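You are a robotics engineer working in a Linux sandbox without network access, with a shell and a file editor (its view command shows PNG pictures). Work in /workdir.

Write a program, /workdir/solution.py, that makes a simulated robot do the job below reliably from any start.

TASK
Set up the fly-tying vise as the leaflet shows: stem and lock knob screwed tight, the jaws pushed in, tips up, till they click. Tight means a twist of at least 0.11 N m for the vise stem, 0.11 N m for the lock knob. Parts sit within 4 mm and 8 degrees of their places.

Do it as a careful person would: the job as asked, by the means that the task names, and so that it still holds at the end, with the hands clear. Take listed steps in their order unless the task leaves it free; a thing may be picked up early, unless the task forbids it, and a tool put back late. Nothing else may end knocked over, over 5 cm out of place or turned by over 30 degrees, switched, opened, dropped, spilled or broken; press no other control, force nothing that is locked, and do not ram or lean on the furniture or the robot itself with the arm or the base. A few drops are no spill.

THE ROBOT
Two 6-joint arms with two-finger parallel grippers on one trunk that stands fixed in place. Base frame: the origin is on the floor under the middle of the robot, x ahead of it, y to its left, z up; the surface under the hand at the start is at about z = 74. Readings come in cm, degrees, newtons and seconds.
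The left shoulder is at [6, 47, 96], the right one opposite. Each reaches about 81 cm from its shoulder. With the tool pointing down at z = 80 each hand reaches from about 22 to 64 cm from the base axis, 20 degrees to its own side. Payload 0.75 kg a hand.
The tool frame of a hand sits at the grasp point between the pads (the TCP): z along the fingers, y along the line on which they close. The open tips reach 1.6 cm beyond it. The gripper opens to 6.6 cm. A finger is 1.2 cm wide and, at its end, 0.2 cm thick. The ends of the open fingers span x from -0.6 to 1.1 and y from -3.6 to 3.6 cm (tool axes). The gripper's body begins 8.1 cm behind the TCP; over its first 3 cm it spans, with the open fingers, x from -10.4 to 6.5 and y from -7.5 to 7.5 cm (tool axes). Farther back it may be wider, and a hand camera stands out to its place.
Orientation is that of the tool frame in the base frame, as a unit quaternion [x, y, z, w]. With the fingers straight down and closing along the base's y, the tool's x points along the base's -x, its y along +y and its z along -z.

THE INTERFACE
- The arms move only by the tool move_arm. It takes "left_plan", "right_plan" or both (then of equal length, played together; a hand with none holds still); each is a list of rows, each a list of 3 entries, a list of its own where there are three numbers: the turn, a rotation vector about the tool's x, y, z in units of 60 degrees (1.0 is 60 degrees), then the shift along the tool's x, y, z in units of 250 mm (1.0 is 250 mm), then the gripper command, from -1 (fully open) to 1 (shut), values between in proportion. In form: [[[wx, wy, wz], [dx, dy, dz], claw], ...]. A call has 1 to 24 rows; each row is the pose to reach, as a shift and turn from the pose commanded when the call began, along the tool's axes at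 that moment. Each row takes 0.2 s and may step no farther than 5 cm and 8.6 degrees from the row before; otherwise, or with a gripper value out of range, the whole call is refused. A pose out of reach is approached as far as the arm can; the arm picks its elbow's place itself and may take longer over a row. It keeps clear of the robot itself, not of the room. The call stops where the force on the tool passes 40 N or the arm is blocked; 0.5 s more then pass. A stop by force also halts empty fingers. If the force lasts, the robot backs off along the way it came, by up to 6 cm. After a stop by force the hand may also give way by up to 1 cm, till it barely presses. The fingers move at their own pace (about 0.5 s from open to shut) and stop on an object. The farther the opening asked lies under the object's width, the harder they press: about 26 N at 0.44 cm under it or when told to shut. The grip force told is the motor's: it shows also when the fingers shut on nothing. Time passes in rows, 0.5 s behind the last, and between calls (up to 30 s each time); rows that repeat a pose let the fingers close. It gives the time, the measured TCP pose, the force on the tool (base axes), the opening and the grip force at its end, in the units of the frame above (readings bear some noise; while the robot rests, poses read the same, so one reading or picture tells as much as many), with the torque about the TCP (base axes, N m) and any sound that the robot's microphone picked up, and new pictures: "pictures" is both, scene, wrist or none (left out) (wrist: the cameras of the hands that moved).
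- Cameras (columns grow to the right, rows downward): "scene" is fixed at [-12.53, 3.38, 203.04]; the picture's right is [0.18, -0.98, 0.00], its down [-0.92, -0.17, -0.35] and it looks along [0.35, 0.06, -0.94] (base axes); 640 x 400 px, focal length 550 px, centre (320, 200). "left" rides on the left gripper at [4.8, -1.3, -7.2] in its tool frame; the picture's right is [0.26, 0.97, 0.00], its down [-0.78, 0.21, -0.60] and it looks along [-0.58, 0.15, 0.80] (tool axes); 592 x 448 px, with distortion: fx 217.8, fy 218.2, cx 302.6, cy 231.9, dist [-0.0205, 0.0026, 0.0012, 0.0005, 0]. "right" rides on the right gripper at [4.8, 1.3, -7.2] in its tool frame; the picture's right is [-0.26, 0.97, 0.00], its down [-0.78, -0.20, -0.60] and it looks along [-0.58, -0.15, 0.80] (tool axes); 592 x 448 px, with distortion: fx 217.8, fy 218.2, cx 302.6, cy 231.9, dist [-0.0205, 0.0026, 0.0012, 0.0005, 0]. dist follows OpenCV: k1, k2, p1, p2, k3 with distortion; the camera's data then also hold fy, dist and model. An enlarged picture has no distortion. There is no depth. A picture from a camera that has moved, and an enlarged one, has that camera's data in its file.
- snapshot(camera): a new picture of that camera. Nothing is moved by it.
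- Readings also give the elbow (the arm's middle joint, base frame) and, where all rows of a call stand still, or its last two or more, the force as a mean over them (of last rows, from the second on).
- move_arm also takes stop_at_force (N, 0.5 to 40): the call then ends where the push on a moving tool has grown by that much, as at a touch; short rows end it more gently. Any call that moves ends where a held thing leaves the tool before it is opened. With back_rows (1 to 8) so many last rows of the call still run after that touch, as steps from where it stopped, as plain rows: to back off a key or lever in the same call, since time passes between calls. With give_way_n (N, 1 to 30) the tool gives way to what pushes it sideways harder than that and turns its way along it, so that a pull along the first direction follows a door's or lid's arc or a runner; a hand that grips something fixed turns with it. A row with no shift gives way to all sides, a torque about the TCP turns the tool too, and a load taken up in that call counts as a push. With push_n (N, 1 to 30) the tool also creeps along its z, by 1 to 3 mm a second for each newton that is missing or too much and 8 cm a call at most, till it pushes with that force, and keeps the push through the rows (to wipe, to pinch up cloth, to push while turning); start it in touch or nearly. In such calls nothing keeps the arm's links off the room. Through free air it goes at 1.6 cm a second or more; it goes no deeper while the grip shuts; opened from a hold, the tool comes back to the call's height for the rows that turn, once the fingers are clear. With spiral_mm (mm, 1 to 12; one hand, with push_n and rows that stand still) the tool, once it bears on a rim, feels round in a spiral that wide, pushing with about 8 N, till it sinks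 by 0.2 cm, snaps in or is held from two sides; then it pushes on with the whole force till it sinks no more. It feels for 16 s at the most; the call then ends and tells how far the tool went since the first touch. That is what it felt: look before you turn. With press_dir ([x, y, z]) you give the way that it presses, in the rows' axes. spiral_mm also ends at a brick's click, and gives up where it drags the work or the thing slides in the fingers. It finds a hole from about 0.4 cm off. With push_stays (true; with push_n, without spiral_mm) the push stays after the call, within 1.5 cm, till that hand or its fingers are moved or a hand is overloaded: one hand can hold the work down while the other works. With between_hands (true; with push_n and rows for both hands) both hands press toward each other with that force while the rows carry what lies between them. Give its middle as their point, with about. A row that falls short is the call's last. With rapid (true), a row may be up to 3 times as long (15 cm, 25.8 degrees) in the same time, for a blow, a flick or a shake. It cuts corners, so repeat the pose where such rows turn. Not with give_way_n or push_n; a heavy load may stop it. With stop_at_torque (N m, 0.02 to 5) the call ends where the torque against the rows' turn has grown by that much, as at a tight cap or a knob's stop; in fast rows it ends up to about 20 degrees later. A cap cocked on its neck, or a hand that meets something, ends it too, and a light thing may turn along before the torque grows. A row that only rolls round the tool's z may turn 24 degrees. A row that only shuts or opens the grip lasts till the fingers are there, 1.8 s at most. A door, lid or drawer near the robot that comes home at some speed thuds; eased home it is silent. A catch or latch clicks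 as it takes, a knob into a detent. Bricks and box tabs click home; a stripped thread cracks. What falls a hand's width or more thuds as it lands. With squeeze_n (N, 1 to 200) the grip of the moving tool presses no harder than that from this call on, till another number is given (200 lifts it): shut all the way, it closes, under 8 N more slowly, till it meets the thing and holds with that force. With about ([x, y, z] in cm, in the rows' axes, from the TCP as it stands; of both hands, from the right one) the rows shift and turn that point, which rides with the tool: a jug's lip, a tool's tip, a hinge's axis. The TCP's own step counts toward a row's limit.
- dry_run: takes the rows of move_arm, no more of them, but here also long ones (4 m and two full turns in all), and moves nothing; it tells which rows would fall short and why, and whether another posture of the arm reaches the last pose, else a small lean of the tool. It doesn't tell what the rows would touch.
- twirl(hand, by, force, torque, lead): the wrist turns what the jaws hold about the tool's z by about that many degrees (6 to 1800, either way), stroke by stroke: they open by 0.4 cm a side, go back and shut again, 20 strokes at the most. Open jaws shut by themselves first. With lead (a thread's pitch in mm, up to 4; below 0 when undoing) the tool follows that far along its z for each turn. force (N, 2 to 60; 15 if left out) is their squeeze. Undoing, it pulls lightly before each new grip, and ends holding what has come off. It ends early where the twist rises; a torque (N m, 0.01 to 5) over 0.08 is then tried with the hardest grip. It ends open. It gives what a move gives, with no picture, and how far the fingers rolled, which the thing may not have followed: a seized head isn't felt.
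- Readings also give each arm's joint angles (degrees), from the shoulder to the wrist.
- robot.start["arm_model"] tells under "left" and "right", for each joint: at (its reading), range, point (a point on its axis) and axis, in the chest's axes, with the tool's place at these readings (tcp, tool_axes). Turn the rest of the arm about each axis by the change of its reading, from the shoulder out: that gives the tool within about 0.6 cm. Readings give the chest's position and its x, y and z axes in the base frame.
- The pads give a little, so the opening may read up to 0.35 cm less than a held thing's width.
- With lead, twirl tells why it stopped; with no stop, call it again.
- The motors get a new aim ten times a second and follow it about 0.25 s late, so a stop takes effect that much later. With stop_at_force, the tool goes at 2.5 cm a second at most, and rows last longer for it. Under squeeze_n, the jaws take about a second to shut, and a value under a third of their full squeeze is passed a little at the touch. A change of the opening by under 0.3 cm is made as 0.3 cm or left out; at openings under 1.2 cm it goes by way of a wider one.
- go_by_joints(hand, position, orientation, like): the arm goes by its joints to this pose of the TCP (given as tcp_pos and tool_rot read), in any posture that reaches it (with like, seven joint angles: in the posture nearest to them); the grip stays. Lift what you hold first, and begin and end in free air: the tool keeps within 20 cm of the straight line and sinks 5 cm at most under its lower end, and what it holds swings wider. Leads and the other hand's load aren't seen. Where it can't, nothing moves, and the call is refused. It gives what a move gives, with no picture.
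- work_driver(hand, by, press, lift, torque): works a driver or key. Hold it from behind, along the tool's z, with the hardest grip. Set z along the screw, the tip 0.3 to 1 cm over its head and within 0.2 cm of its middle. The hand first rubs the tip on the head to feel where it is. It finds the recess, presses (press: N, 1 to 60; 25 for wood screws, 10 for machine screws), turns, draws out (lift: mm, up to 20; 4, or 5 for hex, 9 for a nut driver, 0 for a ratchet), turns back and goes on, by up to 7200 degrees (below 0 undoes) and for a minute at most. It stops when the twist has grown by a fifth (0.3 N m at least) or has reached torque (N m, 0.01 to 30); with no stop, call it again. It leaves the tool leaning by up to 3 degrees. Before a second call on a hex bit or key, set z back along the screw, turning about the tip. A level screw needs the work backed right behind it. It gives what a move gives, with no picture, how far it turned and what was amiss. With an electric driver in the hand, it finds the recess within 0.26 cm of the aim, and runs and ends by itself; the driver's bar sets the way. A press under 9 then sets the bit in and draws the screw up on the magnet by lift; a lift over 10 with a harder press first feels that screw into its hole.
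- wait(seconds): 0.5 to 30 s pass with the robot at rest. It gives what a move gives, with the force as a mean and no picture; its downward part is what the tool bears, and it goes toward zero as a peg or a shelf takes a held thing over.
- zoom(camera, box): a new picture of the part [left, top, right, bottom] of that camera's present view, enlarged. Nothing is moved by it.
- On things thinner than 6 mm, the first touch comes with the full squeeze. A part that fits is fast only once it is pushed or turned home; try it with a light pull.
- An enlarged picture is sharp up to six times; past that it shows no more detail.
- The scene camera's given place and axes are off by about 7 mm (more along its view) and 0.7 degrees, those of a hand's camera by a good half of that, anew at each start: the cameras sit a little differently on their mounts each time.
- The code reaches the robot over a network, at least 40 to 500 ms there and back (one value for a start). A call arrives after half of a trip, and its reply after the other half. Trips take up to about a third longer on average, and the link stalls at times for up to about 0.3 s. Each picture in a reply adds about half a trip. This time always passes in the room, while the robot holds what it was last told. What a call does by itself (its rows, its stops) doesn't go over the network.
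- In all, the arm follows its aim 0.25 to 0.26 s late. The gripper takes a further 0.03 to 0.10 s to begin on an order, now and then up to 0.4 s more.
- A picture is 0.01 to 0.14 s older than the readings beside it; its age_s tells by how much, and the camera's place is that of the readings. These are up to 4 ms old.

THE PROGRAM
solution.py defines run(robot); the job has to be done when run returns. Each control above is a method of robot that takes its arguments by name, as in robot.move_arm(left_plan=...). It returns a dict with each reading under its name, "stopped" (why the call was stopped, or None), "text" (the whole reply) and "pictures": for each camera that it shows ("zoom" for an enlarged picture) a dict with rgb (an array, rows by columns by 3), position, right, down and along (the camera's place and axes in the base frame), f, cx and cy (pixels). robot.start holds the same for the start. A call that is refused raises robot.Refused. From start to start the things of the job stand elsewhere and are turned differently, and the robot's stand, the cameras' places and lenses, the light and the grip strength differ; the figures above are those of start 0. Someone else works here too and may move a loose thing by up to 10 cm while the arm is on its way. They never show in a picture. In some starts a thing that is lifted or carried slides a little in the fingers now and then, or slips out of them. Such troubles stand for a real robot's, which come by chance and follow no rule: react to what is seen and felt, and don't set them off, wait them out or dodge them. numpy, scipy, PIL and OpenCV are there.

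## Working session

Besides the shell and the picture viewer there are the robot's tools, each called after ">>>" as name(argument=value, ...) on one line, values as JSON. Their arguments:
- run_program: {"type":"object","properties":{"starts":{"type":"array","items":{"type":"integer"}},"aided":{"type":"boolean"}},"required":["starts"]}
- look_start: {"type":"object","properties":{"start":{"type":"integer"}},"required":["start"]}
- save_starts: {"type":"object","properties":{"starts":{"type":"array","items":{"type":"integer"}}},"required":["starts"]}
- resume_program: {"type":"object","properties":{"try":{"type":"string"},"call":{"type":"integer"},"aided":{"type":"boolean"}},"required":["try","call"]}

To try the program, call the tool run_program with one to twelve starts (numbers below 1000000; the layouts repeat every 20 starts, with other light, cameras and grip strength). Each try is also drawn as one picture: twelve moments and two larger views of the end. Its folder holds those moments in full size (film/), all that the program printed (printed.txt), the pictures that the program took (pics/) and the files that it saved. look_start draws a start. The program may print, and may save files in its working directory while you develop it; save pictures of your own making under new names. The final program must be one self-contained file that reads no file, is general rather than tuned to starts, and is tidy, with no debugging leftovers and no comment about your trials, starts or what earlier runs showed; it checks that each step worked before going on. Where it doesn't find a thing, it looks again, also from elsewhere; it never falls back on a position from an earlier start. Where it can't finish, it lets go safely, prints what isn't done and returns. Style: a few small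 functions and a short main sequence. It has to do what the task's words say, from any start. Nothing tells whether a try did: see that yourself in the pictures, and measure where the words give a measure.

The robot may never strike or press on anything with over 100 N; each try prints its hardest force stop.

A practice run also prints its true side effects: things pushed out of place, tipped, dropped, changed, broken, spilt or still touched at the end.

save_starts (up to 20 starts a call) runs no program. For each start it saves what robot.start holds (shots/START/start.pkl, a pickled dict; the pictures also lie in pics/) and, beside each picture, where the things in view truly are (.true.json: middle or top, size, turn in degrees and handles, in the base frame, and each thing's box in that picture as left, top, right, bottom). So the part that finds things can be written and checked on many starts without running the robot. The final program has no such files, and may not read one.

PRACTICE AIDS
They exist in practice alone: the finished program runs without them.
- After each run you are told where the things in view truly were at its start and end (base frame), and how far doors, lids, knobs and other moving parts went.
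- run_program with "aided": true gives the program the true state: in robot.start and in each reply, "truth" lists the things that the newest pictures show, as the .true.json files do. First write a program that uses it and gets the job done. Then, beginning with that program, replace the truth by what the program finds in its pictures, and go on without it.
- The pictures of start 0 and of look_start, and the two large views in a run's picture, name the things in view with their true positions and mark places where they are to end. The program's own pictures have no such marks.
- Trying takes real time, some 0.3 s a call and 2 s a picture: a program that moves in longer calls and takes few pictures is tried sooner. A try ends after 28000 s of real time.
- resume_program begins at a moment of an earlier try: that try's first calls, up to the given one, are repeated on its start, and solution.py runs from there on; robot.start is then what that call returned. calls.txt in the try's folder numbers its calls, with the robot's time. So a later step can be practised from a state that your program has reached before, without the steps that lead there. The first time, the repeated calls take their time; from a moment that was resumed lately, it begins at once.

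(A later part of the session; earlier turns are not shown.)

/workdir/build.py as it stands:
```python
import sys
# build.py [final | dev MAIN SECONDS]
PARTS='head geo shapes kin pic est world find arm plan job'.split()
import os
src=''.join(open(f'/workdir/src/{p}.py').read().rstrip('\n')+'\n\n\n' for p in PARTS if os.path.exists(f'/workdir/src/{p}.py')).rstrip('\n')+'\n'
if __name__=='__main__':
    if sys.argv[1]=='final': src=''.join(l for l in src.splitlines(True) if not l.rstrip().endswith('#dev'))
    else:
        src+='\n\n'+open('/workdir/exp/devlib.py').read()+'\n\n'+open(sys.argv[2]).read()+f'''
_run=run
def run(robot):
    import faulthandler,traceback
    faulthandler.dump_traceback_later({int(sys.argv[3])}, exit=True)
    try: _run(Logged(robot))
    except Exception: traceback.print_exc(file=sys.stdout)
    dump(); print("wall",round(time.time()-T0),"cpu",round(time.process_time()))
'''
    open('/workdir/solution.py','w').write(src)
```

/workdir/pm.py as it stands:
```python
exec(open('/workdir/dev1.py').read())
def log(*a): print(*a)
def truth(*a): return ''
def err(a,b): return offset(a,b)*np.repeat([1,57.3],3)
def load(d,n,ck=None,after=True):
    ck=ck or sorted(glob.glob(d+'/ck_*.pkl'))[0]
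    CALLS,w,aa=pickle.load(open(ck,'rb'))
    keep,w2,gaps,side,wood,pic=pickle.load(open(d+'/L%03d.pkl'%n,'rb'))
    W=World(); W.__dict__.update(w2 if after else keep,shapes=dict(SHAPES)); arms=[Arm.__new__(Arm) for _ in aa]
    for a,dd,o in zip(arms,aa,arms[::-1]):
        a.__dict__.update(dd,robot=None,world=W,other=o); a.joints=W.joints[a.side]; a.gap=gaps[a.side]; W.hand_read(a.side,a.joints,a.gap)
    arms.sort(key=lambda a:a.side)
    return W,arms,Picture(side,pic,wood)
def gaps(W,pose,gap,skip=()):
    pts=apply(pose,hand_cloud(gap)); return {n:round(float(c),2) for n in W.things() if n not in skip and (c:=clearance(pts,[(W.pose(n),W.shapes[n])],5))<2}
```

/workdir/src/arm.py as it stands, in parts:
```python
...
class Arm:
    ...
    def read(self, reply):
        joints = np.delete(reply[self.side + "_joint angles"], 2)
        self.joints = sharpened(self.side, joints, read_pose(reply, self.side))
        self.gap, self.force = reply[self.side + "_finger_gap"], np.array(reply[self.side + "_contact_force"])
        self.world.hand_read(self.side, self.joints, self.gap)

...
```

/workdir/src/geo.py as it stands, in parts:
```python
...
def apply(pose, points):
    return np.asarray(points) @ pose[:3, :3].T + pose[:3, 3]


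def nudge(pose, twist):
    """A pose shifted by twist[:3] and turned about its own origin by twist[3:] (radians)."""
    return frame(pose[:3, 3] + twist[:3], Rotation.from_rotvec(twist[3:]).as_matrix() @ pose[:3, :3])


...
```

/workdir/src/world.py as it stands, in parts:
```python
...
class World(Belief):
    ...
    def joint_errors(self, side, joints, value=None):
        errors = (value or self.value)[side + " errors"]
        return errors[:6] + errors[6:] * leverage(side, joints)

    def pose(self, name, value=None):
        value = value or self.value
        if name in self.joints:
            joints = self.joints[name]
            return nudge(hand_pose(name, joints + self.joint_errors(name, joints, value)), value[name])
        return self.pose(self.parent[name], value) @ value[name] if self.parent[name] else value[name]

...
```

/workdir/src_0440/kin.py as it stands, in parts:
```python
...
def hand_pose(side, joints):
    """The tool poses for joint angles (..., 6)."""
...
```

```bash
cd /workdir && python3 build.py dev exp/none.py 2400
```

```text
(no output)
```

>>> run_program(starts=[3,5,46,48,50,52], aided=true)

```text
start 3: the program ran to its end; ended at 577 s after 249 calls; force stops 0; side effects: none; picture: runs/039_start3/film.png
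truly, at the start (base frame, cm): vise pedestal middle [43.1, 12.0, 75.4], turned 69.0 degrees; clippings dish middle [38.7, 38.4, 75.8], turned -82.0 degrees; spacer sleeve middle [42.5, 1.3, 75.7], turned 6.0 degrees; bobbin cradle middle [46.1, 26.3, 76.5], turned 179.0 degrees; rotary head middle [35.2, -7.8, 75.9], turned 79.0 degrees; vise stem middle [42.4, -15.8, 83.8], turned -89.0 degrees; lock knob middle [33.5, -17.0, 75.5], turned -89.0 degrees; vise jaws middle [45.2, 36.9, 77.2], turned 74.0 degrees; vise stem board middle [38.4, -10.9, 75.0], turned -89.0 degrees; vise jaws board middle [39.2, 36.7, 74.9], turned -82.0 degrees; leaflet middle [66.8, 18.8, 87.3], turned -94.0 degrees
truly, at the end (base frame, cm): vise pedestal middle [43.1, 12.0, 75.4], turned 69.0 degrees; clippings dish middle [43.3, 12.3, 79.6], turned 70.0 degrees; spacer sleeve middle [44.6, 15.7, 83.9], turned -166.0 degrees; bobbin cradle middle [46.1, 23.5, 75.1], turned -169.0 degrees; rotary head middle [35.2, -7.8, 75.9], turned 89.0 degrees; vise stem middle [44.6, 15.8, 84.6], turned -110.0 degrees; lock knob middle [33.5, -17.0, 75.5], turned -89.0 degrees; vise jaws middle [45.2, 37.0, 77.2], turned 78.0 degrees; vise jaws board middle [39.1, 36.7, 74.9], turned -82.0 degrees
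TROUBLE the cradle is not where it was
TROUBLE there is no way to take the cradle
TROUBLE there is no way to take the cradle
TROUBLE there is no way to take the cradle
TROUBLE there is no way to take the cradle
TROUBLE there is no way to take the cradle
TROUBLE there is no way to take the cradle
TROUBLE there is no way to take the cradle
Stopped: there is no way to take the cradle. Not done: cradle, head, knob, jaws.
wall 544 cpu 167

start 5: the program ran to its end; ended at 1109 s after 567 calls; force stops 0; side effects: none; picture: runs/039_start5/film.png
truly, at the start (base frame, cm): vise pedestal middle [45.2, 12.2, 75.4], turned -1.0 degrees; clippings dish middle [44.3, 41.1, 75.8], turned -80.0 degrees; spacer sleeve middle [51.3, -1.2, 78.0], turned -99.0 degrees; bobbin cradle middle [38.7, 38.4, 77.2], turned -80.0 degrees; rotary head middle [40.9, -6.3, 75.9], turned 71.0 degrees; vise stem middle [48.0, -14.5, 83.8], turned -90.0 degrees; lock knob middle [41.1, -19.5, 74.9], turned 84.0 degrees; vise jaws middle [50.9, 39.9, 77.2], turned 91.0 degrees; vise stem board middle [44.0, -9.5, 75.0], turned -90.0 degrees; vise jaws board middle [44.8, 39.4, 74.9], turned -80.0 degrees; leaflet middle [68.1, 4.5, 87.3], turned -92.0 degrees
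truly, at the end (base frame, cm): vise pedestal middle [50.0, 20.0, 75.4], turned -29.0 degrees; clippings dish middle [50.7, 20.5, 79.6], turned -41.0 degrees; spacer sleeve middle [53.5, 18.1, 83.9], turned 156.0 degrees; bobbin cradle middle [55.2, 23.9, 89.3], turned -107.0 degrees; rotary head middle [54.5, 19.0, 91.4], turned 96.0 degrees; vise stem middle [53.5, 18.1, 84.6], turned -33.0 degrees; lock knob middle [53.5, 18.1, 93.3], turned 154.0 degrees; vise jaws middle [50.9, 39.9, 77.2], turned 95.0 degrees; vise jaws board middle [44.8, 39.4, 74.9], turned -80.0 degrees
TROUBLE the dish is not where it was
TROUBLE the hand has been forced off the knob
TROUBLE the grip on the knob has slipped
TROUBLE the hand has been forced off the knob
TROUBLE the left arm was stopped: stopped in row 1 (left hand): the held thing left the tool; the commanded pose is now the measured one
TROUBLE the left arm was stopped: stopped in row 6 (left hand): the held thing left the tool; the commanded pose is now the measured one
TROUBLE the left arm was stopped: stopped in row 5 (left hand): the held thing left the tool; the commanded pose is now the measured one
TROUBLE the left arm was stopped: stopped in row 5 (left hand): the held thing left the tool; the commanded pose is now the measured one
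TROUBLE the left arm was stopped: stopped in row 6 (left hand): the held thing left the tool; the commanded pose is now the measured one
Stopped: the left arm was stopped: stopped in row 6 (left hand): the held thing left the tool; the commanded pose is now the measured one. Not done: knob, jaws.
wall 874 cpu 118

start 46: the program ran to its end; ended at 825 s after 519 calls; force stops 0; side effects: none; picture: runs/039_start46/film.png
truly, at the start (base frame, cm): vise pedestal middle [37.7, 10.6, 75.4], turned -14.0 degrees; clippings dish middle [38.5, 37.8, 75.8], turned -104.0 degrees; spacer sleeve middle [42.3, -7.4, 78.0], turned 61.0 degrees; bobbin cradle middle [32.3, 37.6, 77.2], turned -104.0 degrees; rotary head middle [35.9, -11.3, 75.9], turned 75.0 degrees; vise stem middle [43.0, -19.5, 83.8], turned -90.0 degrees; lock knob middle [36.6, -21.1, 75.5], turned 7.0 degrees; vise jaws middle [44.0, 34.0, 77.2], turned 67.0 degrees; vise stem board middle [39.0, -14.5, 75.0], turned -90.0 degrees; leaflet middle [63.3, 4.3, 87.3], turned -90.0 degrees; vise jaws board middle [38.3, 36.0, 74.9], turned -104.0 degrees
truly, at the end (base frame, cm): vise pedestal middle [38.6, 11.0, 75.4], turned -16.0 degrees; clippings dish middle [38.8, 10.9, 79.6], turned -16.0 degrees; spacer sleeve middle [42.4, 9.9, 83.9], turned 10.0 degrees; bobbin cradle middle [39.9, 15.5, 89.3], turned -66.0 degrees; rotary head middle [43.3, 11.0, 91.4], turned 151.0 degrees; vise stem middle [42.4, 9.9, 84.6], turned -114.0 degrees; lock knob middle [42.4, 9.9, 93.3], turned -43.0 degrees; vise jaws middle [36.7, 12.5, 92.0], turned -121.0 degrees; vise jaws board middle [38.2, 36.1, 74.9], turned -104.0 degrees; vise stem board middle [39.1, -14.5, 75.0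], turned -90.0 degrees
TROUBLE the hand has been forced off the stem
TROUBLE the grip on the dish missed
wall 851 cpu 132

start 48: the program ran to its end; ended at 875 s after 490 calls; force stops 0; side effects: vise jaws is still touched; picture: runs/039_start48/film.png
truly, at the start (base frame, cm): vise pedestal middle [38.9, 6.0, 75.4], turned -148.0 degrees; clippings dish middle [36.4, 32.7, 75.8], turned -76.0 degrees; spacer sleeve middle [44.7, -10.3, 78.0], turned -94.0 degrees; bobbin cradle middle [31.0, 29.5, 77.2], turned -76.0 degrees; rotary head middle [36.9, -11.6, 75.9], turned 69.0 degrees; vise stem middle [43.4, -20.2, 83.8], turned -94.0 degrees; lock knob middle [29.8, -6.1, 74.7], turned -168.0 degrees; vise jaws middle [43.0, 31.9, 77.2], turned 95.0 degrees; vise jaws board middle [37.0, 31.0, 74.9], turned -76.0 degrees; leaflet middle [64.8, 3.2, 87.3], turned -96.0 degrees; vise stem board middle [39.8, -14.9, 75.0], turned -94.0 degrees
truly, at the end (base frame, cm): vise pedestal middle [38.6, 6.1, 75.4], turned -150.0 degrees; clippings dish middle [38.4, 5.9, 79.6], turned -151.0 degrees; spacer sleeve middle [35.2, 4.1, 83.9], turned -111.0 degrees; bobbin cradle middle [40.8, 1.8, 89.3], turned 158.0 degrees; rotary head middle [35.4, 2.7, 91.4], turned 3.0 degrees; vise stem middle [35.1, 4.1, 84.6], turned 27.0 degrees; lock knob middle [35.1, 4.1, 93.3], turned 93.0 degrees; vise jaws middle [54.4, 14.3, 91.8], turned 110.0 degrees; leaflet middle [64.8, 3.2, 87.3], turned -96.0 degrees; vise jaws board middle [36.5, 31.1, 74.9], turned -75.0 degrees; vise stem board middle [39.7, -15.1, 75.0], turned -95.0 degrees
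TROUBLE the left arm was stopped: stopped in row 1 (left hand): the held thing left the tool; the commanded pose is now the measured one
TROUBLE the jaws does not go in
TROUBLE there is no place to lay the jaws down
TROUBLE there is no place to lay the jaws down
TROUBLE there is no place to lay the jaws down
TROUBLE there is no place to lay the jaws down
TROUBLE there is no place to lay the jaws down
TROUBLE there is no place to lay the jaws down
Stopped: there is no place to lay the jaws down. Not done: jaws.
wall 901 cpu 186

start 50: the program ran to its end; ended at 936 s after 463 calls; force stops 0; side effects: none; picture: runs/039_start50/film.png
truly, at the start (base frame, cm): vise pedestal middle [49.7, 12.7, 75.4], turned -14.0 degrees; clippings dish middle [36.4, 36.1, 75.8], turned -108.0 degrees; spacer sleeve middle [50.8, -3.7, 78.0], turned -38.0 degrees; bobbin cradle middle [36.9, 27.5, 76.9], turned 0.0 degrees; rotary head middle [40.9, -6.3, 75.9], turned 74.0 degrees; vise stem middle [48.0, -14.5, 83.8], turned -90.0 degrees; lock knob middle [36.4, -15.4, 75.5], turned -55.0 degrees; vise jaws middle [42.9, 35.3, 77.2], turned 56.0 degrees; vise stem board middle [44.0, -9.5, 75.0], turned -90.0 degrees; vise jaws board middle [36.9, 36.3, 74.9], turned -94.0 degrees; leaflet middle [70.3, 13.4, 87.3], turned -92.0 degrees
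truly, at the end (base frame, cm): vise pedestal middle [46.5, 15.3, 75.4], turned -15.0 degrees; clippings dish middle [46.8, 15.3, 79.6], turned -15.0 degrees; spacer sleeve middle [50.4, 14.3, 83.9], turned -77.0 degrees; bobbin cradle middle [47.9, 19.9, 89.3], turned -66.0 degrees; rotary head middle [51.0, 15.5, 91.4], turned 161.0 degrees; vise stem middle [50.4, 14.3, 84.6], turned -101.0 degrees; lock knob middle [50.4, 14.3, 93.3], turned -82.0 degrees; vise jaws middle [44.3, 15.5, 92.0], turned -104.0 degrees; vise jaws board middle [36.9, 36.3, 74.9], turned -94.0 degrees
wall 868 cpu 117

start 52: the program ran to its end; ended at 710 s after 432 calls; force stops 0; side effects: none; picture: runs/039_start52/film.png
truly, at the start (base frame, cm): vise pedestal middle [43.2, 12.6, 75.4], turned 172.0 degrees; clippings dish middle [36.3, 43.9, 75.8], turned -79.0 degrees; spacer sleeve middle [45.7, 0.4, 78.0], turned -108.0 degrees; bobbin cradle middle [39.6, 28.6, 76.5], turned 82.0 degrees; rotary head middle [36.5, -2.5, 75.9], turned 77.0 degrees; vise stem middle [44.4, -10.0, 83.8], turned -85.0 degrees; lock knob middle [37.2, -16.1, 75.2], turned 7.0 degrees; vise jaws middle [42.9, 42.8, 77.2], turned 76.0 degrees; vise stem board middle [39.9, -5.3, 75.0], turned -85.0 degrees; vise jaws board middle [36.9, 42.2, 74.9], turned -79.0 degrees; leaflet middle [67.1, 10.6, 87.3], turned -100.0 degrees
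truly, at the end (base frame, cm): vise pedestal middle [42.8, 12.2, 75.4], turned 174.0 degrees; clippings dish middle [42.6, 12.2, 79.6], turned 175.0 degrees; spacer sleeve middle [38.8, 12.6, 83.9], turned -161.0 degrees; bobbin cradle middle [42.3, 7.6, 89.3], turned 124.0 degrees; rotary head middle [38.4, 11.3, 91.4], turned -14.0 degrees; vise stem middle [38.8, 12.6, 84.6], turned -94.0 degrees; lock knob middle [38.9, 12.6, 93.3], turned 103.0 degrees; vise jaws middle [45.0, 12.1, 92.0], turned -90.0 degrees; vise jaws board middle [36.9, 42.2, 74.9], turned -79.0 degrees
wall 702 cpu 104
```

```bash
cd /workdir; sed -n '/CHECKPOINT knob_1/,$p' runs/039_start5/log.txt | cut -c1-250 | head -90
```

```text
[269 544s] CHECKPOINT knob_1
[269 544s] plan knob right 3.74 [0.   0.75 1.89] tilt 50
[274 560s] look right knob knob 0.02 |stem board -0.08 moved [ 0.08  0.01 -0.26  0.2  -0.05 -0.31]
[276 563s] look right knob knob 0.13 0.12 |stem board 0.17 moved [ 0.02  0.05 -0.02 -0.03 -0.06  0.14]
[278 567s] grip knob 2.29 [ 1.09 -0.02  1.76]
[280 568s] look right knob knob 0.20 0.20 moved [-0.06 -0.01 -0.02  0.3  -0.01 -0.31]
[280 568s] CHECKPOINT knob_2
[286 583s] look left knob knob 0.06 |head 0.22 0.22 |stem board 0.07 |cradle 0.32 |sleeve -0.16 |stem 0.40 moved [-0.11 -0.47 -0.02  0.12  0.11  0.49]
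[287 583s] look right knob knob 0.24 0.24 |head 0.13 0.12 |jaws board 0.13 |jaws 0.32 |cradle 0.32 |sleeve 0.15 moved [ 0.02  0.   -0.04  0.01 -0.01  0.01]
[289 588s] look right knob knob 0.21 0.21 |head 0.08 moved [ 0.   -0.    0.02 -0.01  0.07  0.04]
[290 588s] look left knob knob 0.14 0.15 0.15 |head 0.32 0.25 moved [-0.02  0.08  0.    0.01  0.39  0.07]
[290 588s] backed knob [ 0.14 -0.11  1.02  0.19 -0.87 -0.24] [-0.9 -0.2  0.7]
[292 594s] look right knob knob 0.29 0.27 |head 0.13 0.13 moved [-0.    0.   -0.01 -0.07 -0.03  0.16]
[293 594s] look left knob knob 0.17 0.15 |head 0.22 0.21 moved [-0.07  0.   -0.05  0.27  0.09  0.38]
[293 594s] peck knob [-0.04  0.   -0.02  0.15 -0.39 -0.28] sunk 0.29 trim [0. 0. 0.] [-0.6, -1.8, 4.4]  TRUE ped (44.6 13.2 75.4; 4.0) knob [-0.01 -0.02 19.9 ] yaw 44 tilt 0
[293 594s] CHECKPOINT knob_in
[296 601s] CHECKPOINT knob_3
[299 607s] look right knob knob 0.11 |head 0.15 0.14 moved [-0.17 -0.23  0.01  0.55  0.13  0.26]
[303 616s] look left head head 0.19 0.18 |pedestal -0.09 moved [-0.03  0.19  0.04  0.18  0.01  0.08]
[308 626s] look left head head 0.26 0.24 |pedestal -0.11 moved [ 0.1  -0.    0.03  0.08 -0.    0.01]
[310 630s] straddle [-0.06  0.06 -0.13  0.25 -0.01  0.03] [-0.05  0.01 -0.01  0.22 -1.11  0.05]  TRUE ped (44.6 13.2 75.4; 4.0) knob [-0.01 -0.02 19.9 ] yaw 43 tilt 0
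[317 640s] turn 128 twist 0.00 idle 0.02 lag -0.7 gap 2.23 z 94.78 [ 0.37  0.21 -0.1 ]
[322 650s] turn 397 twist 0.01 idle 0.02 lag -0.8 gap 2.23 z 94.76 [ 0.31  0.24 -0.12]
[328 664s] turn 667 twist 0.02 idle 0.02 lag -0.6 gap 2.23 z 94.86 [ 0.49  0.52 -0.03]
[334 676s] TROUBLE the hand has been forced off the knob
[342 691s] look left pedestal pedestal 0.05 moved [ 0.92  0.79 -0.23 -0.89  0.49 -2.28]
[343 691s] look right pedestal pedestal 0.14 0.09 |stem 0.40 0.38 0.49 moved [-0.51  0.04  0.14 -0.54 -0.13 -0.  ]
[343 691s] discover knob [0.49] ('pedestal', array([  49.77,   14.21,   92.76,   -0.28,   -0.66, -166.2 ])) {'knob': ([49.1, 14.6, 93.6], 20.0, 0)}
[343 691s] CHECKPOINT knob_5
[346 698s] look right knob knob 0.12 0.13 0.19 |head 0.20 0.14 moved [-0.22  0.07  0.39 -0.21 -0.36 -0.06]
[350 707s] look left head head 0.23 0.22 |pedestal -0.04 moved [ 0.39  0.29  0.13  0.37  0.22 -0.17]
[353 712s] look left head head 0.23 0.23 |pedestal -0.09 moved [0.16 0.02 0.   0.29 0.36 0.23]
[354 715s] straddle [ 0.   -0.02  0.17 -0.36 -0.13 -0.14] [-0.04 -0.01 -0.28 -0.14 -0.37 -0.48]  TRUE ped (45.1 14.1 75.4; 6.0) knob [-0.03 -0.08 19.6 ] yaw -166 tilt 0
[361 724s] turn 796 twist 0.02 idle 0.02 lag -0.3 gap 2.29 z 95.18 [0.15 0.35 0.28]
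[366 735s] turn 1065 twist 0.02 idle 0.02 lag -0.6 gap 2.26 z 94.88 [ 0.3   0.28 -0.01]
[372 748s] turn 1335 twist 0.05 idle 0.02 lag -0.6 gap 2.23 z 94.64 [ 0.4   0.54 -0.26]
[377 758s] TROUBLE the grip on the knob has slipped
[384 770s] look left pedestal pedestal -0.07 moved [-0.24  0.62  0.08 -0.66  0.07 -1.67]
[385 770s] look right pedestal pedestal 0.01 |stem 0.28 0.32 0.35 moved [-0.1   0.24  0.16 -0.26 -0.08  0.27]
[385 770s] discover knob [0.56] ('pedestal', array([  50.01,   14.75,   92.69,    2.46,    0.79, -162.88])) {'knob': ([49.2, 14.9, 93.4], 62.0, 0)}
[385 770s] CHECKPOINT knob_7
[388 776s] look right knob knob 0.19 0.18 |head 0.20 0.14 moved [ 0.03  0.01  0.04 -1.5   0.95  0.03]
[393 786s] look left head head 0.23 0.19 |pedestal -0.09 moved [0.17 0.16 0.14 0.3  0.23 0.22]
[399 799s] look left head head 0.23 0.25 |pedestal -0.11 moved [ 0.15  0.02 -0.01  0.19  0.15  0.03]
[401 804s] straddle [ 0.01 -0.08  0.02 -0.22 -0.23 -0.05] [-0.04  0.02 -0.47 -0.22  0.16  0.27]  TRUE ped (45.2 14.3 75.4; 8.0) knob [-0.04 -0.04 19.4 ] yaw -126 tilt 0
[408 813s] turn 1465 twist -0.03 idle 0.04 lag -0.9 gap 2.23 z 94.74 [-0.07  0.3  -0.16]
[413 824s] turn 1735 twist -0.03 idle 0.04 lag -0.7 gap 2.23 z 94.94 [0.29 0.15 0.04]
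[418 834s] TROUBLE the hand has been forced off the knob
[419 836s]    stop at {'left': [35.3, 41.4, 0.0, 47.7, -2.4, 90.8, -164.9], 'right': [9.3, -25.5, 0.0, 110.7, 0.4, 84.8, 9.9]} {'left': [3.6, -3.1, 2.4], 'right': [-0.1, -0.8, -0.1]}
[419 836s]    ! move_arm stopped in row 1 (left hand): the held thing left the tool; the commanded pose is now the measured one ['stopped in row 1 (left hand): the held thing left the tool; the commanded pose is now the measured one']
[419 836s] TROUBLE the left arm was stopped: stopped in row 1 (left hand): the held thing left the tool; the commanded pose is now the measured one
[426 849s] look left pedestal pedestal 0.39 0.27 moved [ 1.7   0.78 -0.51 -3.64  2.74 -8.9 ]
[427 849s] look right pedestal pedestal 0.30 0.18 |stem 0.36 0.35 0.30 moved [-1.3   0.55  1.06  0.13  0.06  0.32]
[427 849s] discover knob [0.53] ('pedestal', array([  50.13,   16.33,   92.49,   -0.33,   -0.26, -154.09])) {'knob': ([49.4, 16.8, 93.3], -157.0, 0)}
[427 849s] CHECKPOINT knob_10
[430 856s] look right knob knob 0.18 0.19 0.20 |head 0.71 0.17 moved [-0.15  0.07  0.36  1.12  0.12  0.24]
[434 866s] look left head head 0.20 0.17 |pedestal -0.05 moved [0.32 0.24 0.06 0.35 0.14 0.58]
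[437 871s] look left head head 0.20 0.22 |pedestal -0.09 moved [ 0.14  0.02  0.04  0.24  0.23 -0.03]
[438 874s] straddle [ 0.07  0.07  0.05  0.02 -0.19 -0.12] [ 0.02  0.02 -0.6  -0.01 -0.05  0.39]  TRUE ped (45.6 15.6 75.4; 17.0) knob [ 0.02 -0.04 19.3 ] yaw 6 tilt 0
[445 883s] turn 1862 twist 0.08 idle 0.03 lag -0.7 gap 2.23 z 94.87 [ 0.34  0.36 -0.04]
[450 893s]    stop at {'left': [34.3, 39.2, 0.0, 51.8, -2.2, 91.8, -11.7], 'right': [10.3, -26.0, 0.0, 111.1, -0.1, 85.0, 10.8]} {'left': [-2.2, 4.0, 1.1], 'right': [0.4, 0.7, 1.2]}
[450 893s]    ! move_arm stopped in row 6 (left hand): the held thing left the tool; the commanded pose is now the measured one ['stopped in row 6 (left hand): the held thing left the tool; the commanded pose is now the measured one']
[450 893s] TROUBLE the left arm was stopped: stopped in row 6 (left hand): the held thing left the tool; the commanded pose is now the measured one
[457 904s] look left pedestal pedestal 1.20 1.14 1.12 moved [-0.23  0.   -0.06 -0.03 -0.2   0.06]
[458 904s] look right pedestal pedestal 1.01 1.05 1.06 |stem 0.34 0.31 moved [ 0.02 -1.64 -0.3   0.93  0.09 -0.48]
[462 913s] look left pedestal pedestal 1.06 0.98 0.79 1.05 |stem 0.69 0.74 0.32 moved [-0.95  2.81 -1.18 -2.24 -0.51  0.26]
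[463 913s] look right pedestal pedestal 1.02 0.88 0.80 0.91 |stem 0.60 0.44 0.40 moved [-1.25 -1.   -0.17  0.77 -0.8   0.28]
[467 924s] look left pedestal pedestal 1.04 0.79 0.84 |stem 0.59 0.52 0.66 moved [ 0.15 -0.3   0.04  0.26  0.14 -0.  ]
[468 924s] look right pedestal pedestal 0.84 0.87 0.70 |stem 0.39 0.48 0.42 moved [-1.21 -0.91  0.28  0.45 -0.72  0.19]
[476 941s] discover pedestal [1.03, 0.5, 0.46, -0.14, -0.06] ('table', array([ 52.87,  17.97,  74.06,  -0.  ,   0.  , 165.55])) {'pedestal': ([48.2, 19.0, 75.4], -14.0, 0)}
[476 941s] discover jaws [0.28, 0.07, 0.09, -0.01, -0.06, 0.09] ('table', array([ 52.43,  35.38,  76.72,  -1.11,  -0.26, 100.34])) {'jaws': ([50.9, 39.9, 77.2], 95.0, 90)}
[476 941s] discover knob [0.8] ('pedestal', array([ 52.85,  18.09,  92.55,   0.36,   2.3 , 164.73])) {'knob': ([52.1, 18.0, 93.3], 171.0, 0)}
[476 941s] CHECKPOINT knob_12
[478 948s] look right knob knob 0.16 0.11 |head 0.12 moved [ 0.08  0.06  0.17  0.18 -1.29  0.41]
[484 960s] look left head head 0.14 0.15 |pedestal -0.14 moved [-0.18  0.06 -0.07 -0.27  0.14  0.03]
[490 971s] look left head head 0.17 0.18 |pedestal -0.14 moved [ 0.01  0.06 -0.   -0.15  0.14 -0.05]
[494 981s] straddle [0.01 0.09 0.07 0.05 0.06 0.01] [-0.   -0.01 -0.6   0.31 -0.01 -0.07]  TRUE ped (48.2 19.0 75.4; -14.0) knob [-0.03  0.03 19.3 ] yaw 5 tilt 0
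[501 990s]    stop at {'left': [31.0, 44.6, 0.0, 41.9, -3.3, 95.8, -88.8], 'right': [9.9, -24.7, 0.0, 109.9, -0.3, 85.3, 10.6]} {'left': [1.2, 0.3, 0.1], 'right': [-0.1, 0.8, -0.2]}
[501 990s]    ! move_arm stopped in row 5 (left hand): the held thing left the tool; the commanded pose is now the measured one ['stopped in row 5 (left hand): the held thing left the tool; the commanded pose is now the measured one']
[501 990s] TROUBLE the left arm was stopped: stopped in row 5 (left hand): the held thing left the tool; the commanded pose is now the measured one
[508 1002s] look left pedestal pedestal 0.00 moved [-0.29  0.82  0.05  1.91 -0.04  8.86]
[509 1002s] look right pedestal pedestal 0.09 0.07 |stem 0.46 0.41 0.55 moved [ 0.11 -0.33  0.12  0.02  0.12  0.19]
[509 1002s] discover knob [0.28] ('pedestal', array([ 53.5 ,  18.14,  92.56,   0.13,   0.6 , 153.45])) {'knob': ([53.0, 18.1, 93.3], 160.0, 0)}
[509 1002s] CHECKPOINT knob_14
[512 1008s] look right knob knob 0.08 |head 0.12 moved [-0.   -0.18  0.11  0.87 -0.32  0.13]
[517 1019s] look left head head 0.24 0.22 |pedestal -0.11 moved [-0.36  0.22 -0.1  -0.25  0.2   0.32]
[520 1024s] look left head head 0.17 0.18 |pedestal -0.15 moved [ 0.03  0.05 -0.01 -0.03  0.19 -0.02]
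[524 1034s] straddle [-0.07 -0.02 -0.04 -0.07  0.02 -0.09] [-0.01  0.01 -0.59  0.04  0.12  0.28]  TRUE ped (49.3 19.7 75.4; -23.0) knob [-0.03  0.03 19.3 ] yaw 3 tilt 0
[531 1043s]    stop at {'left': [30.6, 46.8, 0.0, 37.7, -3.1, 97.7, -93.1], 'right': [9.7, -24.6, 0.0, 110.2, -0.1, 85.3, 10.0]} {'left': [1.2, -1.4, 2.1], 'right': [-0.4, 0.8, 0.0]}
[531 1043s]    ! move_arm stopped in row 5 (left hand): the held thing left the tool; the commanded pose is now the measured one ['stopped in row 5 (left hand): the held thing left the tool; the commanded pose is now the measured one']
```

```bash
cd /workdir; cat > t_b.py <<'E'
exec(open('/workdir/pm.py').read())
d,n,k=sys.argv[1],int(sys.argv[2]),int(sys.argv[3])
W,arms,p=load(d,n)
R=pickle.load(open(d+'/rec.pkl','rb'))
c=W.pose('head' if len(sys.argv)<5 else 'stem')[:3,3]
i=min(range(len(R)),key=lambda i:np.abs(R[i][2]-arms[0].joints).max() if R[i][0]=='left' else 1e9)
for s,aim,j,f,t in R[i:i+k]:
    P=hand_pose(s,j+W.joint_errors(s,j)); P=nudge(P,W.value[s])
    print(s,np.round(aim-j,2),'j6 %.0f'%j[5],P[:3,3]-c,'in tool',apply(inv(P),c+3.6*Z)[:2],'tilt',P[:2,2]*57.3,'F',f,t)
E
export OMP_NUM_THREADS=1 OPENBLAS_NUM_THREADS=1; timeout 100 python3 t_b.py runs/039_start5 308 28
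```

```text
left [ 0.11 -1.76 -0.58 -0.19  0.6   0.16] j6 -37 [ 0.09 -0.04  6.67] in tool [ 0.08 -0.09] tilt [ 0.39 -0.5 ] F [3.8, -3.0, 0.4] [-0.02, 0.02, 0.03]
left [ 0.39 -1.84  0.07 -0.29 -0.23  0.28] j6 -37 [-0.    0.06  4.9 ] in tool [-0.05 -0.01] tilt [ 0.22 -0.26] F [4.4, -3.1, 0.3] [0.02, 0.04, -0.06]
left [-0.07 -0.56 -0.57  0.21  0.08 -0.1 ] j6 -37 [-0.15  0.09  4.43] in tool [-0.12  0.13] tilt [0.02 0.26] F [0.6, -0.9, 0.6] [0.02, 0.0, 0.0]
left [ 0.03 -1.44 -0.52  0.04 -0.27  0.01] j6 -37 [-0.19  0.17  4.42] in tool [-0.21  0.15] tilt [-0.18  0.46] F [-0.6, 0.2, -0.2] [0.02, 0.02, -0.02]
left [ 0.02 -1.45 -0.5   0.02 -0.14  0.7 ] j6 -8 [-0.16  0.13  4.42] in tool [-0.2   0.04] tilt [-0.08  0.36] F [0.5, 0.1, 0.3] [-0.02, 0.03, -0.03]
left [ 0.04 -1.47 -0.43  0.03 -0.35 -0.4 ] j6 -16 [-0.19  0.18  4.44] in tool [-0.25  0.07] tilt [-0.2   0.46] F [-3.0, 1.1, -1.3] [-0.07, -0.02, 0.02]
left [ 0.03 -1.46 -0.41  0.01 -0.34 -0.5 ] j6 -26 [-0.19  0.16  4.45] in tool [-0.22  0.12] tilt [-0.19  0.43] F [-1.4, 1.5, -0.5] [-0.03, -0.03, 0.0]
left [ 0.01 -1.43 -0.33  0.   -0.39 -0.48] j6 -36 [-0.2   0.13  4.52] in tool [-0.18  0.17] tilt [-0.15  0.39] F [-1.3, 1.6, -0.9] [-0.05, -0.02, 0.05]
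left [ 0.19 -1.41 -0.37 -0.   -0.04 -0.11] j6 -37 [-0.01  0.2   4.52] in tool [-0.2  -0.03] tilt [0.11 0.18] F [2.6, -1.7, 2.2] [0.05, 0.02, 0.0]
left [ 0.28 -1.41 -0.41  0.18  0.32 -0.73] j6 -164 [0.18 0.25 4.5 ] in tool [-0.05  0.31] tilt [0.49 0.14] F [4.0, -1.5, 0.1] [0.05, 0.01, 0.02]
left [ 0.27 -1.43 -0.35  0.1  -0.01 -0.29] j6 -165 [0.08 0.28 4.51] in tool [0.06 0.29] tilt [0.2  0.25] F [1.1, -1.5, 0.4] [0.02, -0.03, 0.05]
left [ 0.26 -1.44 -0.3  -0.07 -0.17  0.89] j6 104 [0.   0.25 4.53] in tool [ 0.22 -0.12] tilt [0.   0.18] F [0.2, 0.1, -0.1] [-0.02, -0.03, 0.0]
left [-0.01 -1.41 -0.56  0.09 -0.13 -0.27] j6 104 [-0.03  0.3   4.53] in tool [ 0.26 -0.16] tilt [-0.05  0.34] F [-0.1, -0.7, -0.1] [0.02, 0.05, -0.01]
left [ 0.01 -1.39 -0.55  0.02  0.07 -0.3 ] j6 104 [0.02 0.25 4.54] in tool [ 0.23 -0.09] tilt [0.07 0.15] F [1.9, -0.7, -0.2] [0.09, 0.05, 0.02]
left [ 0.13 -1.4  -0.65 -0.05  0.3  -0.82] j6 -164 [0.12 0.29 4.48] in tool [0.02 0.31] tilt [0.13 0.02] F [-0.1, -0.1, 0.1] [-0.02, -0.05, 0.03]
left [ 0.13 -1.45 -0.49 -0.14 -0.39 -0.32] j6 -165 [-0.05  0.39  4.52] in tool [0.22 0.33] tilt [-0.39  0.3 ] F [-2.1, 2.3, -1.0] [-0.02, -0.05, 0.02]
left [ 0.12 -1.41 -0.36 -0.02  0.09  0.88] j6 104 [0.14 0.28 4.63] in tool [ 0.32 -0.01] tilt [0.2 0. ] F [0.8, -0.2, 0.6] [0.0, -0.01, -0.03]
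left [ 0.05 -1.95 -0.6  -0.09  0.04 -0.09] j6 104 [-0.23  0.21  4.49] in tool [ 0.08 -0.3 ] tilt [-0.16  0.07] F [2.6, -2.3, -0.9] [-0.03, 0.04, 0.01]
left [-0.   -1.45 -0.38 -0.1  -0.23 -0.02] j6 105 [-0.27  0.2   4.53] in tool [ 0.05 -0.34] tilt [-0.32  0.06] F [-1.3, 1.2, -0.5] [-0.01, 0.01, -0.01]
left [ 0.15 -1.47 -0.25 -0.04  0.1  -0.02] j6 105 [-0.05  0.24  4.59] in tool [ 0.19 -0.15] tilt [ 0.08 -0.15] F [1.7, -1.5, 0.1] [0.06, 0.04, 0.03]
left [ 0.57 -1.55 -0.13  0.16  0.2  -0.61] j6 -164 [0.3  0.57 4.58] in tool [-0.03  0.64] tilt [ 0.31 -0.09] F [1.3, 1.1, -0.4] [-0.06, -0.07, 0.04]
left [ 0.35 -1.56 -0.13  0.17 -0.27 -0.11] j6 -165 [0.04 0.5  4.56] in tool [0.19 0.47] tilt [-0.07  0.21] F [-1.9, 1.3, 0.0] [0.04, -0.07, 0.05]
left [ 0.27 -1.59  0.23  0.08 -0.4   0.89] j6 104 [0.04 0.37 4.73] in tool [ 0.35 -0.14] tilt [0.04 0.02] F [0.0, 0.2, -0.4] [-0.01, 0.0, 0.02]
left [-0.1  -1.31 -0.01 -0.03 -0.17 -0.09] j6 105 [-0.2   0.04  4.68] in tool [-0.06 -0.2 ] tilt [ 0.08 -0.03] F [0.5, -1.5, 1.1] [0.0, 0.04, 0.01]
left [ 0.04 -1.45 -0.45  0.03 -0.31  0.09] j6 104 [-0.24  0.13  4.69] in tool [ 0.01 -0.27] tilt [-0.1   0.15] F [-1.9, 1.0, -0.9] [-0.05, -0.01, 0.02]
left [ 0.05 -1.45 -0.43  0.01 -0.07  0.09] j6 104 [-0.17  0.08  4.71] in tool [-0.01 -0.18] tilt [ 0.09 -0.03] F [1.1, -1.4, -0.3] [0.11, -0.01, 0.02]
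left [ 1.2  -1.65  0.02  0.39  0.47 -0.42] j6 -165 [0.84 0.86 4.75] in tool [-0.41  1.15] tilt [ 0.95 -0.18] F [6.2, -2.4, 0.3] [0.04, 0.02, 0.03]
left [ 1.2  -1.66  0.03  0.4   0.48 -0.11] j6 -165 [0.85 0.87 4.75] in tool [-0.41  1.15] tilt [ 0.97 -0.19] F [7.7, -2.4, -1.0] [0.1, 0.19, 0.03]
```

```bash
cd /workdir && grep 'turn [0-9]* twist\|forced' runs/039_start{46,48,50,52}/log.txt | awk '{ if (++n[$1]<=0) ; print }' | cut -c10-130 | grep -v 'turn 1[34]\|turn 2[01]' | awk 'NR%1==0' | cut -c1-8,16- | head -60; sed -n '/CHECKPOINT jaws_1/,$p' runs/039_start48/log.txt | grep -v ' look '| cut -c1-250 | head -50
```

```text
start46/:[75 111s] turn 471 twist -0.01 idle 0.03 lag -0.7 gap 0.72 z 92.82 [ 0.09  0.35 -0.18]
start46/:[81 122s] turn 741 twist -0.01 idle 0.03 lag -0.8 gap 0.72 z 92.98 [ 0.43  0.28 -0.02]
start46/:[89 137s] turn 1011 twist 0.03 idle 0.03 lag -0.7 gap 0.72 z 92.80 [ 0.73  0.32 -0.2 ]
start46/:[95 147s] TROUBLE the hand has been forced off the stem
start46/:[122 189s] turn 1196 twist 0.23 idle 0.03 lag -0.9 gap 0.72 z 93.15 [0.24 0.   0.13]
start46/:[360 578s] turn 184 twist -0.02 idle 0.02 lag -0.7 gap 2.28 z 95.26 [ 0.14 -0.11  0.16]
start46/:[365 587s] turn 453 twist 0.03 idle 0.02 lag -0.6 gap 2.28 z 95.12 [ 0.17 -0.12  0.01]
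start46/:[370 596s] turn 722 twist 0.02 idle 0.02 lag -0.8 gap 2.28 z 95.06 [ 0.15 -0.12 -0.04]
start46/:[375 605s] turn 991 twist 0.03 idle 0.02 lag -0.8 gap 2.24 z 95.09 [ 0.3  -0.11 -0.01]
start46/:[380 613s] turn 1261 twist 0.02 idle 0.02 lag -0.6 gap 2.24 z 95.08 [ 0.26 -0.08 -0.02]
start46/:[385 622s] turn 1530 twist 0.03 idle 0.02 lag -0.7 gap 2.24 z 95.20 [ 0.3 -0.1  0.1]
start46/:[390 631s] turn 1799 twist 0.06 idle 0.02 lag -0.8 gap 2.24 z 95.24 [ 0.27 -0.08  0.14]
start48/:[70 111s] turn 166 twist 0.02 idle 0.05 lag -0.8 gap 0.73 z 92.72 [-0.05 -0.02 -0.19]
start48/:[75 121s] turn 436 twist 0.01 idle 0.05 lag -0.6 gap 0.73 z 92.70 [ 0.04 -0.07 -0.21]
start48/:[81 132s] turn 705 twist -0.01 idle 0.05 lag -0.8 gap 0.73 z 92.56 [-0.2   0.15 -0.35]
start48/:[87 144s] turn 974 twist -0.03 idle 0.05 lag -0.8 gap 0.73 z 92.40 [-0.21  0.13 -0.51]
start48/:[94 158s] turn 1243 twist -0.03 idle 0.05 lag -0.6 gap 0.73 z 92.81 [-0.23  0.12 -0.1 ]
start48/:[297 504s] turn 162 twist -0.01 idle 0.05 lag -0.7 gap 2.30 z 94.58 [ 0.08 -0.05 -0.19]
start48/:[302 514s] turn 432 twist 0.02 idle 0.05 lag -0.7 gap 2.30 z 94.78 [-0.04  0.02  0.01]
start48/:[307 523s] turn 701 twist -0.03 idle 0.05 lag -0.7 gap 2.30 z 94.64 [-0.1   0.06 -0.13]
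start48/:[312 532s] turn 970 twist -0.02 idle 0.05 lag -0.7 gap 2.30 z 94.61 [-0.14  0.12 -0.16]
start48/:[317 542s] turn 1240 twist -0.03 idle 0.05 lag -0.7 gap 2.30 z 94.58 [-0.21  0.15 -0.2 ]
start48/:[323 553s] turn 1509 twist 0.02 idle 0.05 lag -0.8 gap 2.30 z 94.91 [-0.16  0.09  0.14]
start48/:[328 563s] turn 1778 twist 0.01 idle 0.05 lag -0.6 gap 2.30 z 94.88 [-0.13  0.09  0.11]
start48/:[350 593s] turn 2200 twist 0.19 idle 0.05 lag -1.0 gap 2.23 z 94.86 [-0.1   0.06  0.09]
start50/:[88 173s] turn 192 twist -0.01 idle 0.03 lag -0.6 gap 0.74 z 93.24 [-0.01 -0.01  0.14]
start50/:[93 184s] turn 461 twist 0.02 idle 0.03 lag -0.5 gap 0.74 z 93.14 [ 0.09 -0.    0.04]
start50/:[98 194s] turn 730 twist 0.04 idle 0.03 lag -0.5 gap 0.74 z 93.11 [ 0.14 -0.02  0.01]
start50/:[103 205s] turn 1000 twist 0.00 idle 0.03 lag -0.6 gap 0.74 z 93.12 [ 0.1  -0.04  0.02]
start50/:[108 216s] turn 1269 twist -0.01 idle 0.03 lag -0.6 gap 0.74 z 93.01 [ 0.11 -0.04 -0.09]
start50/:[315 633s] turn 194 twist 0.00 idle 0.03 lag -0.9 gap 2.24 z 95.01 [ 0.2  -0.09  0.07]
start50/:[320 645s] turn 464 twist -0.01 idle 0.03 lag -0.6 gap 2.24 z 94.92 [ 0.14 -0.04 -0.02]
start50/:[326 658s] turn 732 twist 0.01 idle 0.03 lag -0.4 gap 2.24 z 95.04 [0.05 0.01 0.1 ]
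start50/:[331 669s] turn 1002 twist 0.04 idle 0.03 lag -0.5 gap 2.24 z 94.94 [ 0.16 -0.04  0.  ]
start50/:[336 680s] turn 1271 twist 0.02 idle 0.03 lag -0.6 gap 2.24 z 95.04 [ 0.21 -0.05  0.11]
start50/:[342 693s] turn 1540 twist 0.02 idle 0.03 lag -0.5 gap 2.24 z 94.82 [ 0.05  0.   -0.12]
start50/:[347 703s] turn 1809 twist 0.02 idle 0.03 lag -0.6 gap 2.24 z 95.16 [ 0.16 -0.03  0.22]
start52/:[71 113s] turn 476 twist 0.00 idle 0.03 lag -0.9 gap 0.74 z 92.78 [-0.04 -0.08 -0.24]
start52/:[76 122s] turn 745 twist 0.03 idle 0.03 lag -0.7 gap 0.74 z 92.78 [ 0.02 -0.09 -0.24]
start52/:[81 131s] turn 1014 twist 0.01 idle 0.03 lag -0.9 gap 0.74 z 92.80 [ 0.05 -0.11 -0.22]
start52/:[86 140s] turn 1283 twist 0.03 idle 0.03 lag -0.8 gap 0.74 z 92.85 [ 0.03 -0.13 -0.17]
start52/:[288 459s] turn 473 twist -0.04 idle 0.04 lag -0.8 gap 2.26 z 94.90 [-0.04 -0.11 -0.01]
start52/:[293 468s] turn 743 twist 0.02 idle 0.04 lag -0.9 gap 2.23 z 94.87 [-0.06 -0.1  -0.04]
start52/:[298 477s] turn 1012 twist 0.02 idle 0.04 lag -0.8 gap 2.23 z 94.80 [-0.12 -0.1  -0.11]
start52/:[304 488s] turn 1281 twist 0.02 idle 0.04 lag -0.7 gap 2.23 z 94.73 [-0.36 -0.02 -0.17]
start52/:[309 497s] turn 1550 twist 0.03 idle 0.04 lag -0.5 gap 2.26 z 94.83 [-0.32 -0.06 -0.07]
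start52/:[317 512s] turn 1819 twist 0.01 idle 0.04 lag -0.7 gap 2.26 z 94.81 [-0.48  0.04 -0.09]
[357 604s] CHECKPOINT jaws_1
[357 604s] plan jaws left 0.86 [3.47 0.   1.08] tilt -12
[365 618s] grip jaws 1.53 [-3.67  0.06  0.25]
[367 620s] CHECKPOINT jaws_2
[368 622s]    stop at {'left': [27.2, 27.6, 0.0, 99.8, -8.7, 59.5, -40.5], 'right': [9.9, -25.2, 0.0, 109.5, 0.3, 84.3, 9.6]} {'left': [1.1, -0.9, -1.2], 'right': [-0.3, 0.7, -0.2]}
[368 622s]    ! move_arm stopped in row 1 (left hand): the held thing left the tool; the commanded pose is now the measured one ['stopped in row 1 (left hand): the held thing left the tool; the commanded pose is now the measured one']
[368 622s] TROUBLE the left arm was stopped: stopped in row 1 (left hand): the held thing left the tool; the commanded pose is now the measured one
[377 633s] discover jaws [0.7, -0.02, -0.09, -0.02, -0.14, -0.12, -0.15, -0.15, -0.18] ('table', array([48.33, 27.21, 75.74, 45.36, 90.36, 94.33])) {'jaws': ([46.2, 31.3, 75.6], 34.0, 90)}
[377 633s] CHECKPOINT jaws_4
[377 633s] plan jaws left 3.79 [4.39 1.06 0.23] tilt -90
[387 654s] grip jaws 1.97 [ 3.97 -0.05  2.17]
[389 655s] CHECKPOINT jaws_5
[397 671s] backed jaws [ 2.98 -0.21  0.23 -1.29  0.31 -1.63] [-1.9  1.2 -0.1]
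[400 676s] peck jaws [ 2.03  0.15  0.08  0.38 -0.09 -0.62] sunk -0.03 trim [0. 0. 0.] [6.2, 1.0, -3.4]  TRUE ped (38.6 6.1 75.4; -150.0) jaws [ 8.21 -0.7  18.  ] yaw 61 tilt 90
[403 681s] peck jaws [2.   0.25 0.07 0.91 0.05 0.09] sunk -0.00 trim [0. 0. 0.] [4.1, 2.4, 0.9]  TRUE ped (38.6 6.1 75.4; -150.0) jaws [ 8.18 -0.56 18.  ] yaw 69 tilt 90
[406 685s] backed jaws [ 3.03 -0.19  0.22  1.66 -0.37  5.11] [-1.9  0.7  0.9]
[410 692s] peck jaws [ 2.06 -0.03 -0.16  0.87  0.26  0.6 ] sunk -0.06 trim [ 0.   -0.09 -0.02] [7.0, 2.5, -3.9]  TRUE ped (38.6 6.1 75.4; -150.0) jaws [ 8.2  -0.92 17.8 ] yaw 73 tilt 91
[413 697s] peck jaws [ 2.05 -0.07 -0.05  0.45 -0.    0.57] sunk -0.05 trim [ 0.   -0.09 -0.02] [8.2, -0.5, -3.9]  TRUE ped (38.6 6.1 75.4; -150.0) jaws [ 8.2  -0.92 18.  ] yaw 79 tilt 90
[416 700s] backed jaws [ 2.94  0.09  0.    0.29 -0.03  0.57] [-2.2  0.7  0.6]
[419 705s] peck jaws [ 2.07 -0.08 -0.15  0.43  0.31  0.46] sunk -0.07 trim [ 0.   -0.06 -0.01] [5.4, 1.4, -4.1]  TRUE ped (38.6 6.1 75.4; -150.0) jaws [ 8.15 -1.01 17.8 ] yaw 75 tilt 91
[422 710s] peck jaws [ 2.07 -0.01 -0.05  0.15  0.03  0.47] sunk -0.07 trim [ 0.   -0.06 -0.01] [7.1, 1.3, -2.4]  TRUE ped (38.6 6.1 75.4; -150.0) jaws [ 8.2  -0.92 18.  ] yaw 81 tilt 90
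[425 713s] backed jaws [ 2.72 -0.12 -0.05  0.11 -0.18  0.15] [-2.   0.4  1.2]
[428 719s] peck jaws [ 1.97  0.16 -0.12  0.38  0.36 -0.14] sunk 0.03 trim [ 0.   -0.06  0.01] [4.3, 3.1, -3.0]  TRUE ped (38.6 6.1 75.4; -150.0) jaws [ 8.08 -0.74 17.8 ] yaw 74 tilt 91
[431 724s] peck jaws [ 1.89  0.14 -0.03  0.15  0.02 -0.24] sunk 0.11 trim [ 0.   -0.06  0.01] [5.1, 2.7, -2.1]  TRUE ped (38.6 6.1 75.4; -150.0) jaws [ 7.94 -0.77 18.  ] yaw 78 tilt 90
[434 727s] backed jaws [ 2.97  0.05  0.03  0.25 -0.08 -0.3 ] [-1.8  0.3 -0.1]
[437 733s] peck jaws [ 2.08 -0.01 -0.2   0.25  0.39  0.34] sunk -0.08 trim [ 0.   -0.11  0.02] [6.8, 0.9, -3.6]  TRUE ped (38.6 6.1 75.4; -150.0) jaws [ 8.2  -0.92 17.8 ] yaw 75 tilt 91
[440 737s] peck jaws [ 2.08 -0.02 -0.17  0.14 -0.05  0.66] sunk -0.08 trim [ 0.   -0.11  0.02] [7.9, -0.3, -3.3]  TRUE ped (38.6 6.1 75.4; -150.0) jaws [ 8.2  -0.92 17.8 ] yaw 82 tilt 90
[443 741s] backed jaws [ 2.8   0.1   0.03 -0.02 -0.25 -0.07] [-2.5  1.4 -0.1]
[446 746s] peck jaws [ 2.07 -0.13  0.01  0.    0.06  0.54] sunk -0.07 trim [ 0.   -0.1   0.08] [6.8, 1.1, -3.3]  TRUE ped (38.6 6.1 75.4; -150.0) jaws [ 8.15 -1.01 18.  ] yaw 78 tilt 90
[449 751s] peck jaws [ 2.07 -0.07  0.01 -0.   -0.45  0.52] sunk -0.07 trim [ 0.   -0.1   0.08] [4.3, 2.7, -0.1]  TRUE ped (38.6 6.1 75.4; -150.0) jaws [ 8.15 -1.01 18.  ] yaw 81 tilt 90
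[452 754s] backed jaws [ 2.87 -0.08  0.09 -0.2   0.29  0.09] [-0.9  1.2 -0.7]
[455 760s] peck jaws [2.08 0.01 0.02 0.35 0.1  0.48] sunk -0.08 trim [ 0.   -0.07  0.08] [5.5, 2.3, -3.3]  TRUE ped (38.6 6.1 75.4; -150.0) jaws [ 8.2  -0.92 18.  ] yaw 77 tilt 91
[458 765s] peck jaws [ 2.08 -0.06  0.03  0.25 -0.05  0.49] sunk -0.08 trim [ 0.   -0.07  0.08] [4.2, 1.8, -0.4]  TRUE ped (38.6 6.1 75.4; -150.0) jaws [ 8.15 -1.01 18.  ] yaw 80 tilt 90
[461 768s] backed jaws [ 2.87 -0.06  0.09 -0.09 -0.16  0.44] [-1.8  0.9  0.3]
[464 773s] peck jaws [ 2.08  0.08 -0.04  0.44  0.33  0.16] sunk -0.08 trim [ 0.   -0.05  0.07] [7.3, 0.8, -3.5]  TRUE ped (38.6 6.1 75.4; -150.0) jaws [ 8.2  -0.92 17.9 ] yaw 76 tilt 91
[467 778s] peck jaws [2.1  0.13 0.01 0.67 0.08 0.46] sunk -0.10 trim [ 0.   -0.05  0.07] [6.8, 0.8, -4.5]  TRUE ped (38.6 6.1 75.4; -150.0) jaws [ 8.11 -0.87 18.  ] yaw 80 tilt 90
[467 778s] TROUBLE the jaws does not go in
[471 784s] TROUBLE there is no place to lay the jaws down
[474 796s] TROUBLE there is no place to lay the jaws down
[477 809s] TROUBLE there is no place to lay the jaws down
[480 822s] TROUBLE there is no place to lay the jaws down
[483 835s] TROUBLE there is no place to lay the jaws down
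[486 848s] TROUBLE there is no place to lay the jaws down
[490 874s] END  TRUE ped (38.6 6.1 75.4; -150.0) stem [-0.03  0.02 10.6 ] yaw -3 tilt 0 dish [ 3.73 -0.07  5.6 ] yaw 179 tilt 0 sleeve [ 0.06 -0.03  9.9 ] yaw -141 tilt 0 cradle [ 3.76 -4.82 15.3 ] yaw 128 tilt 2 head [-0.47 -1.34 17.4 ] yaw -27 tilt
```

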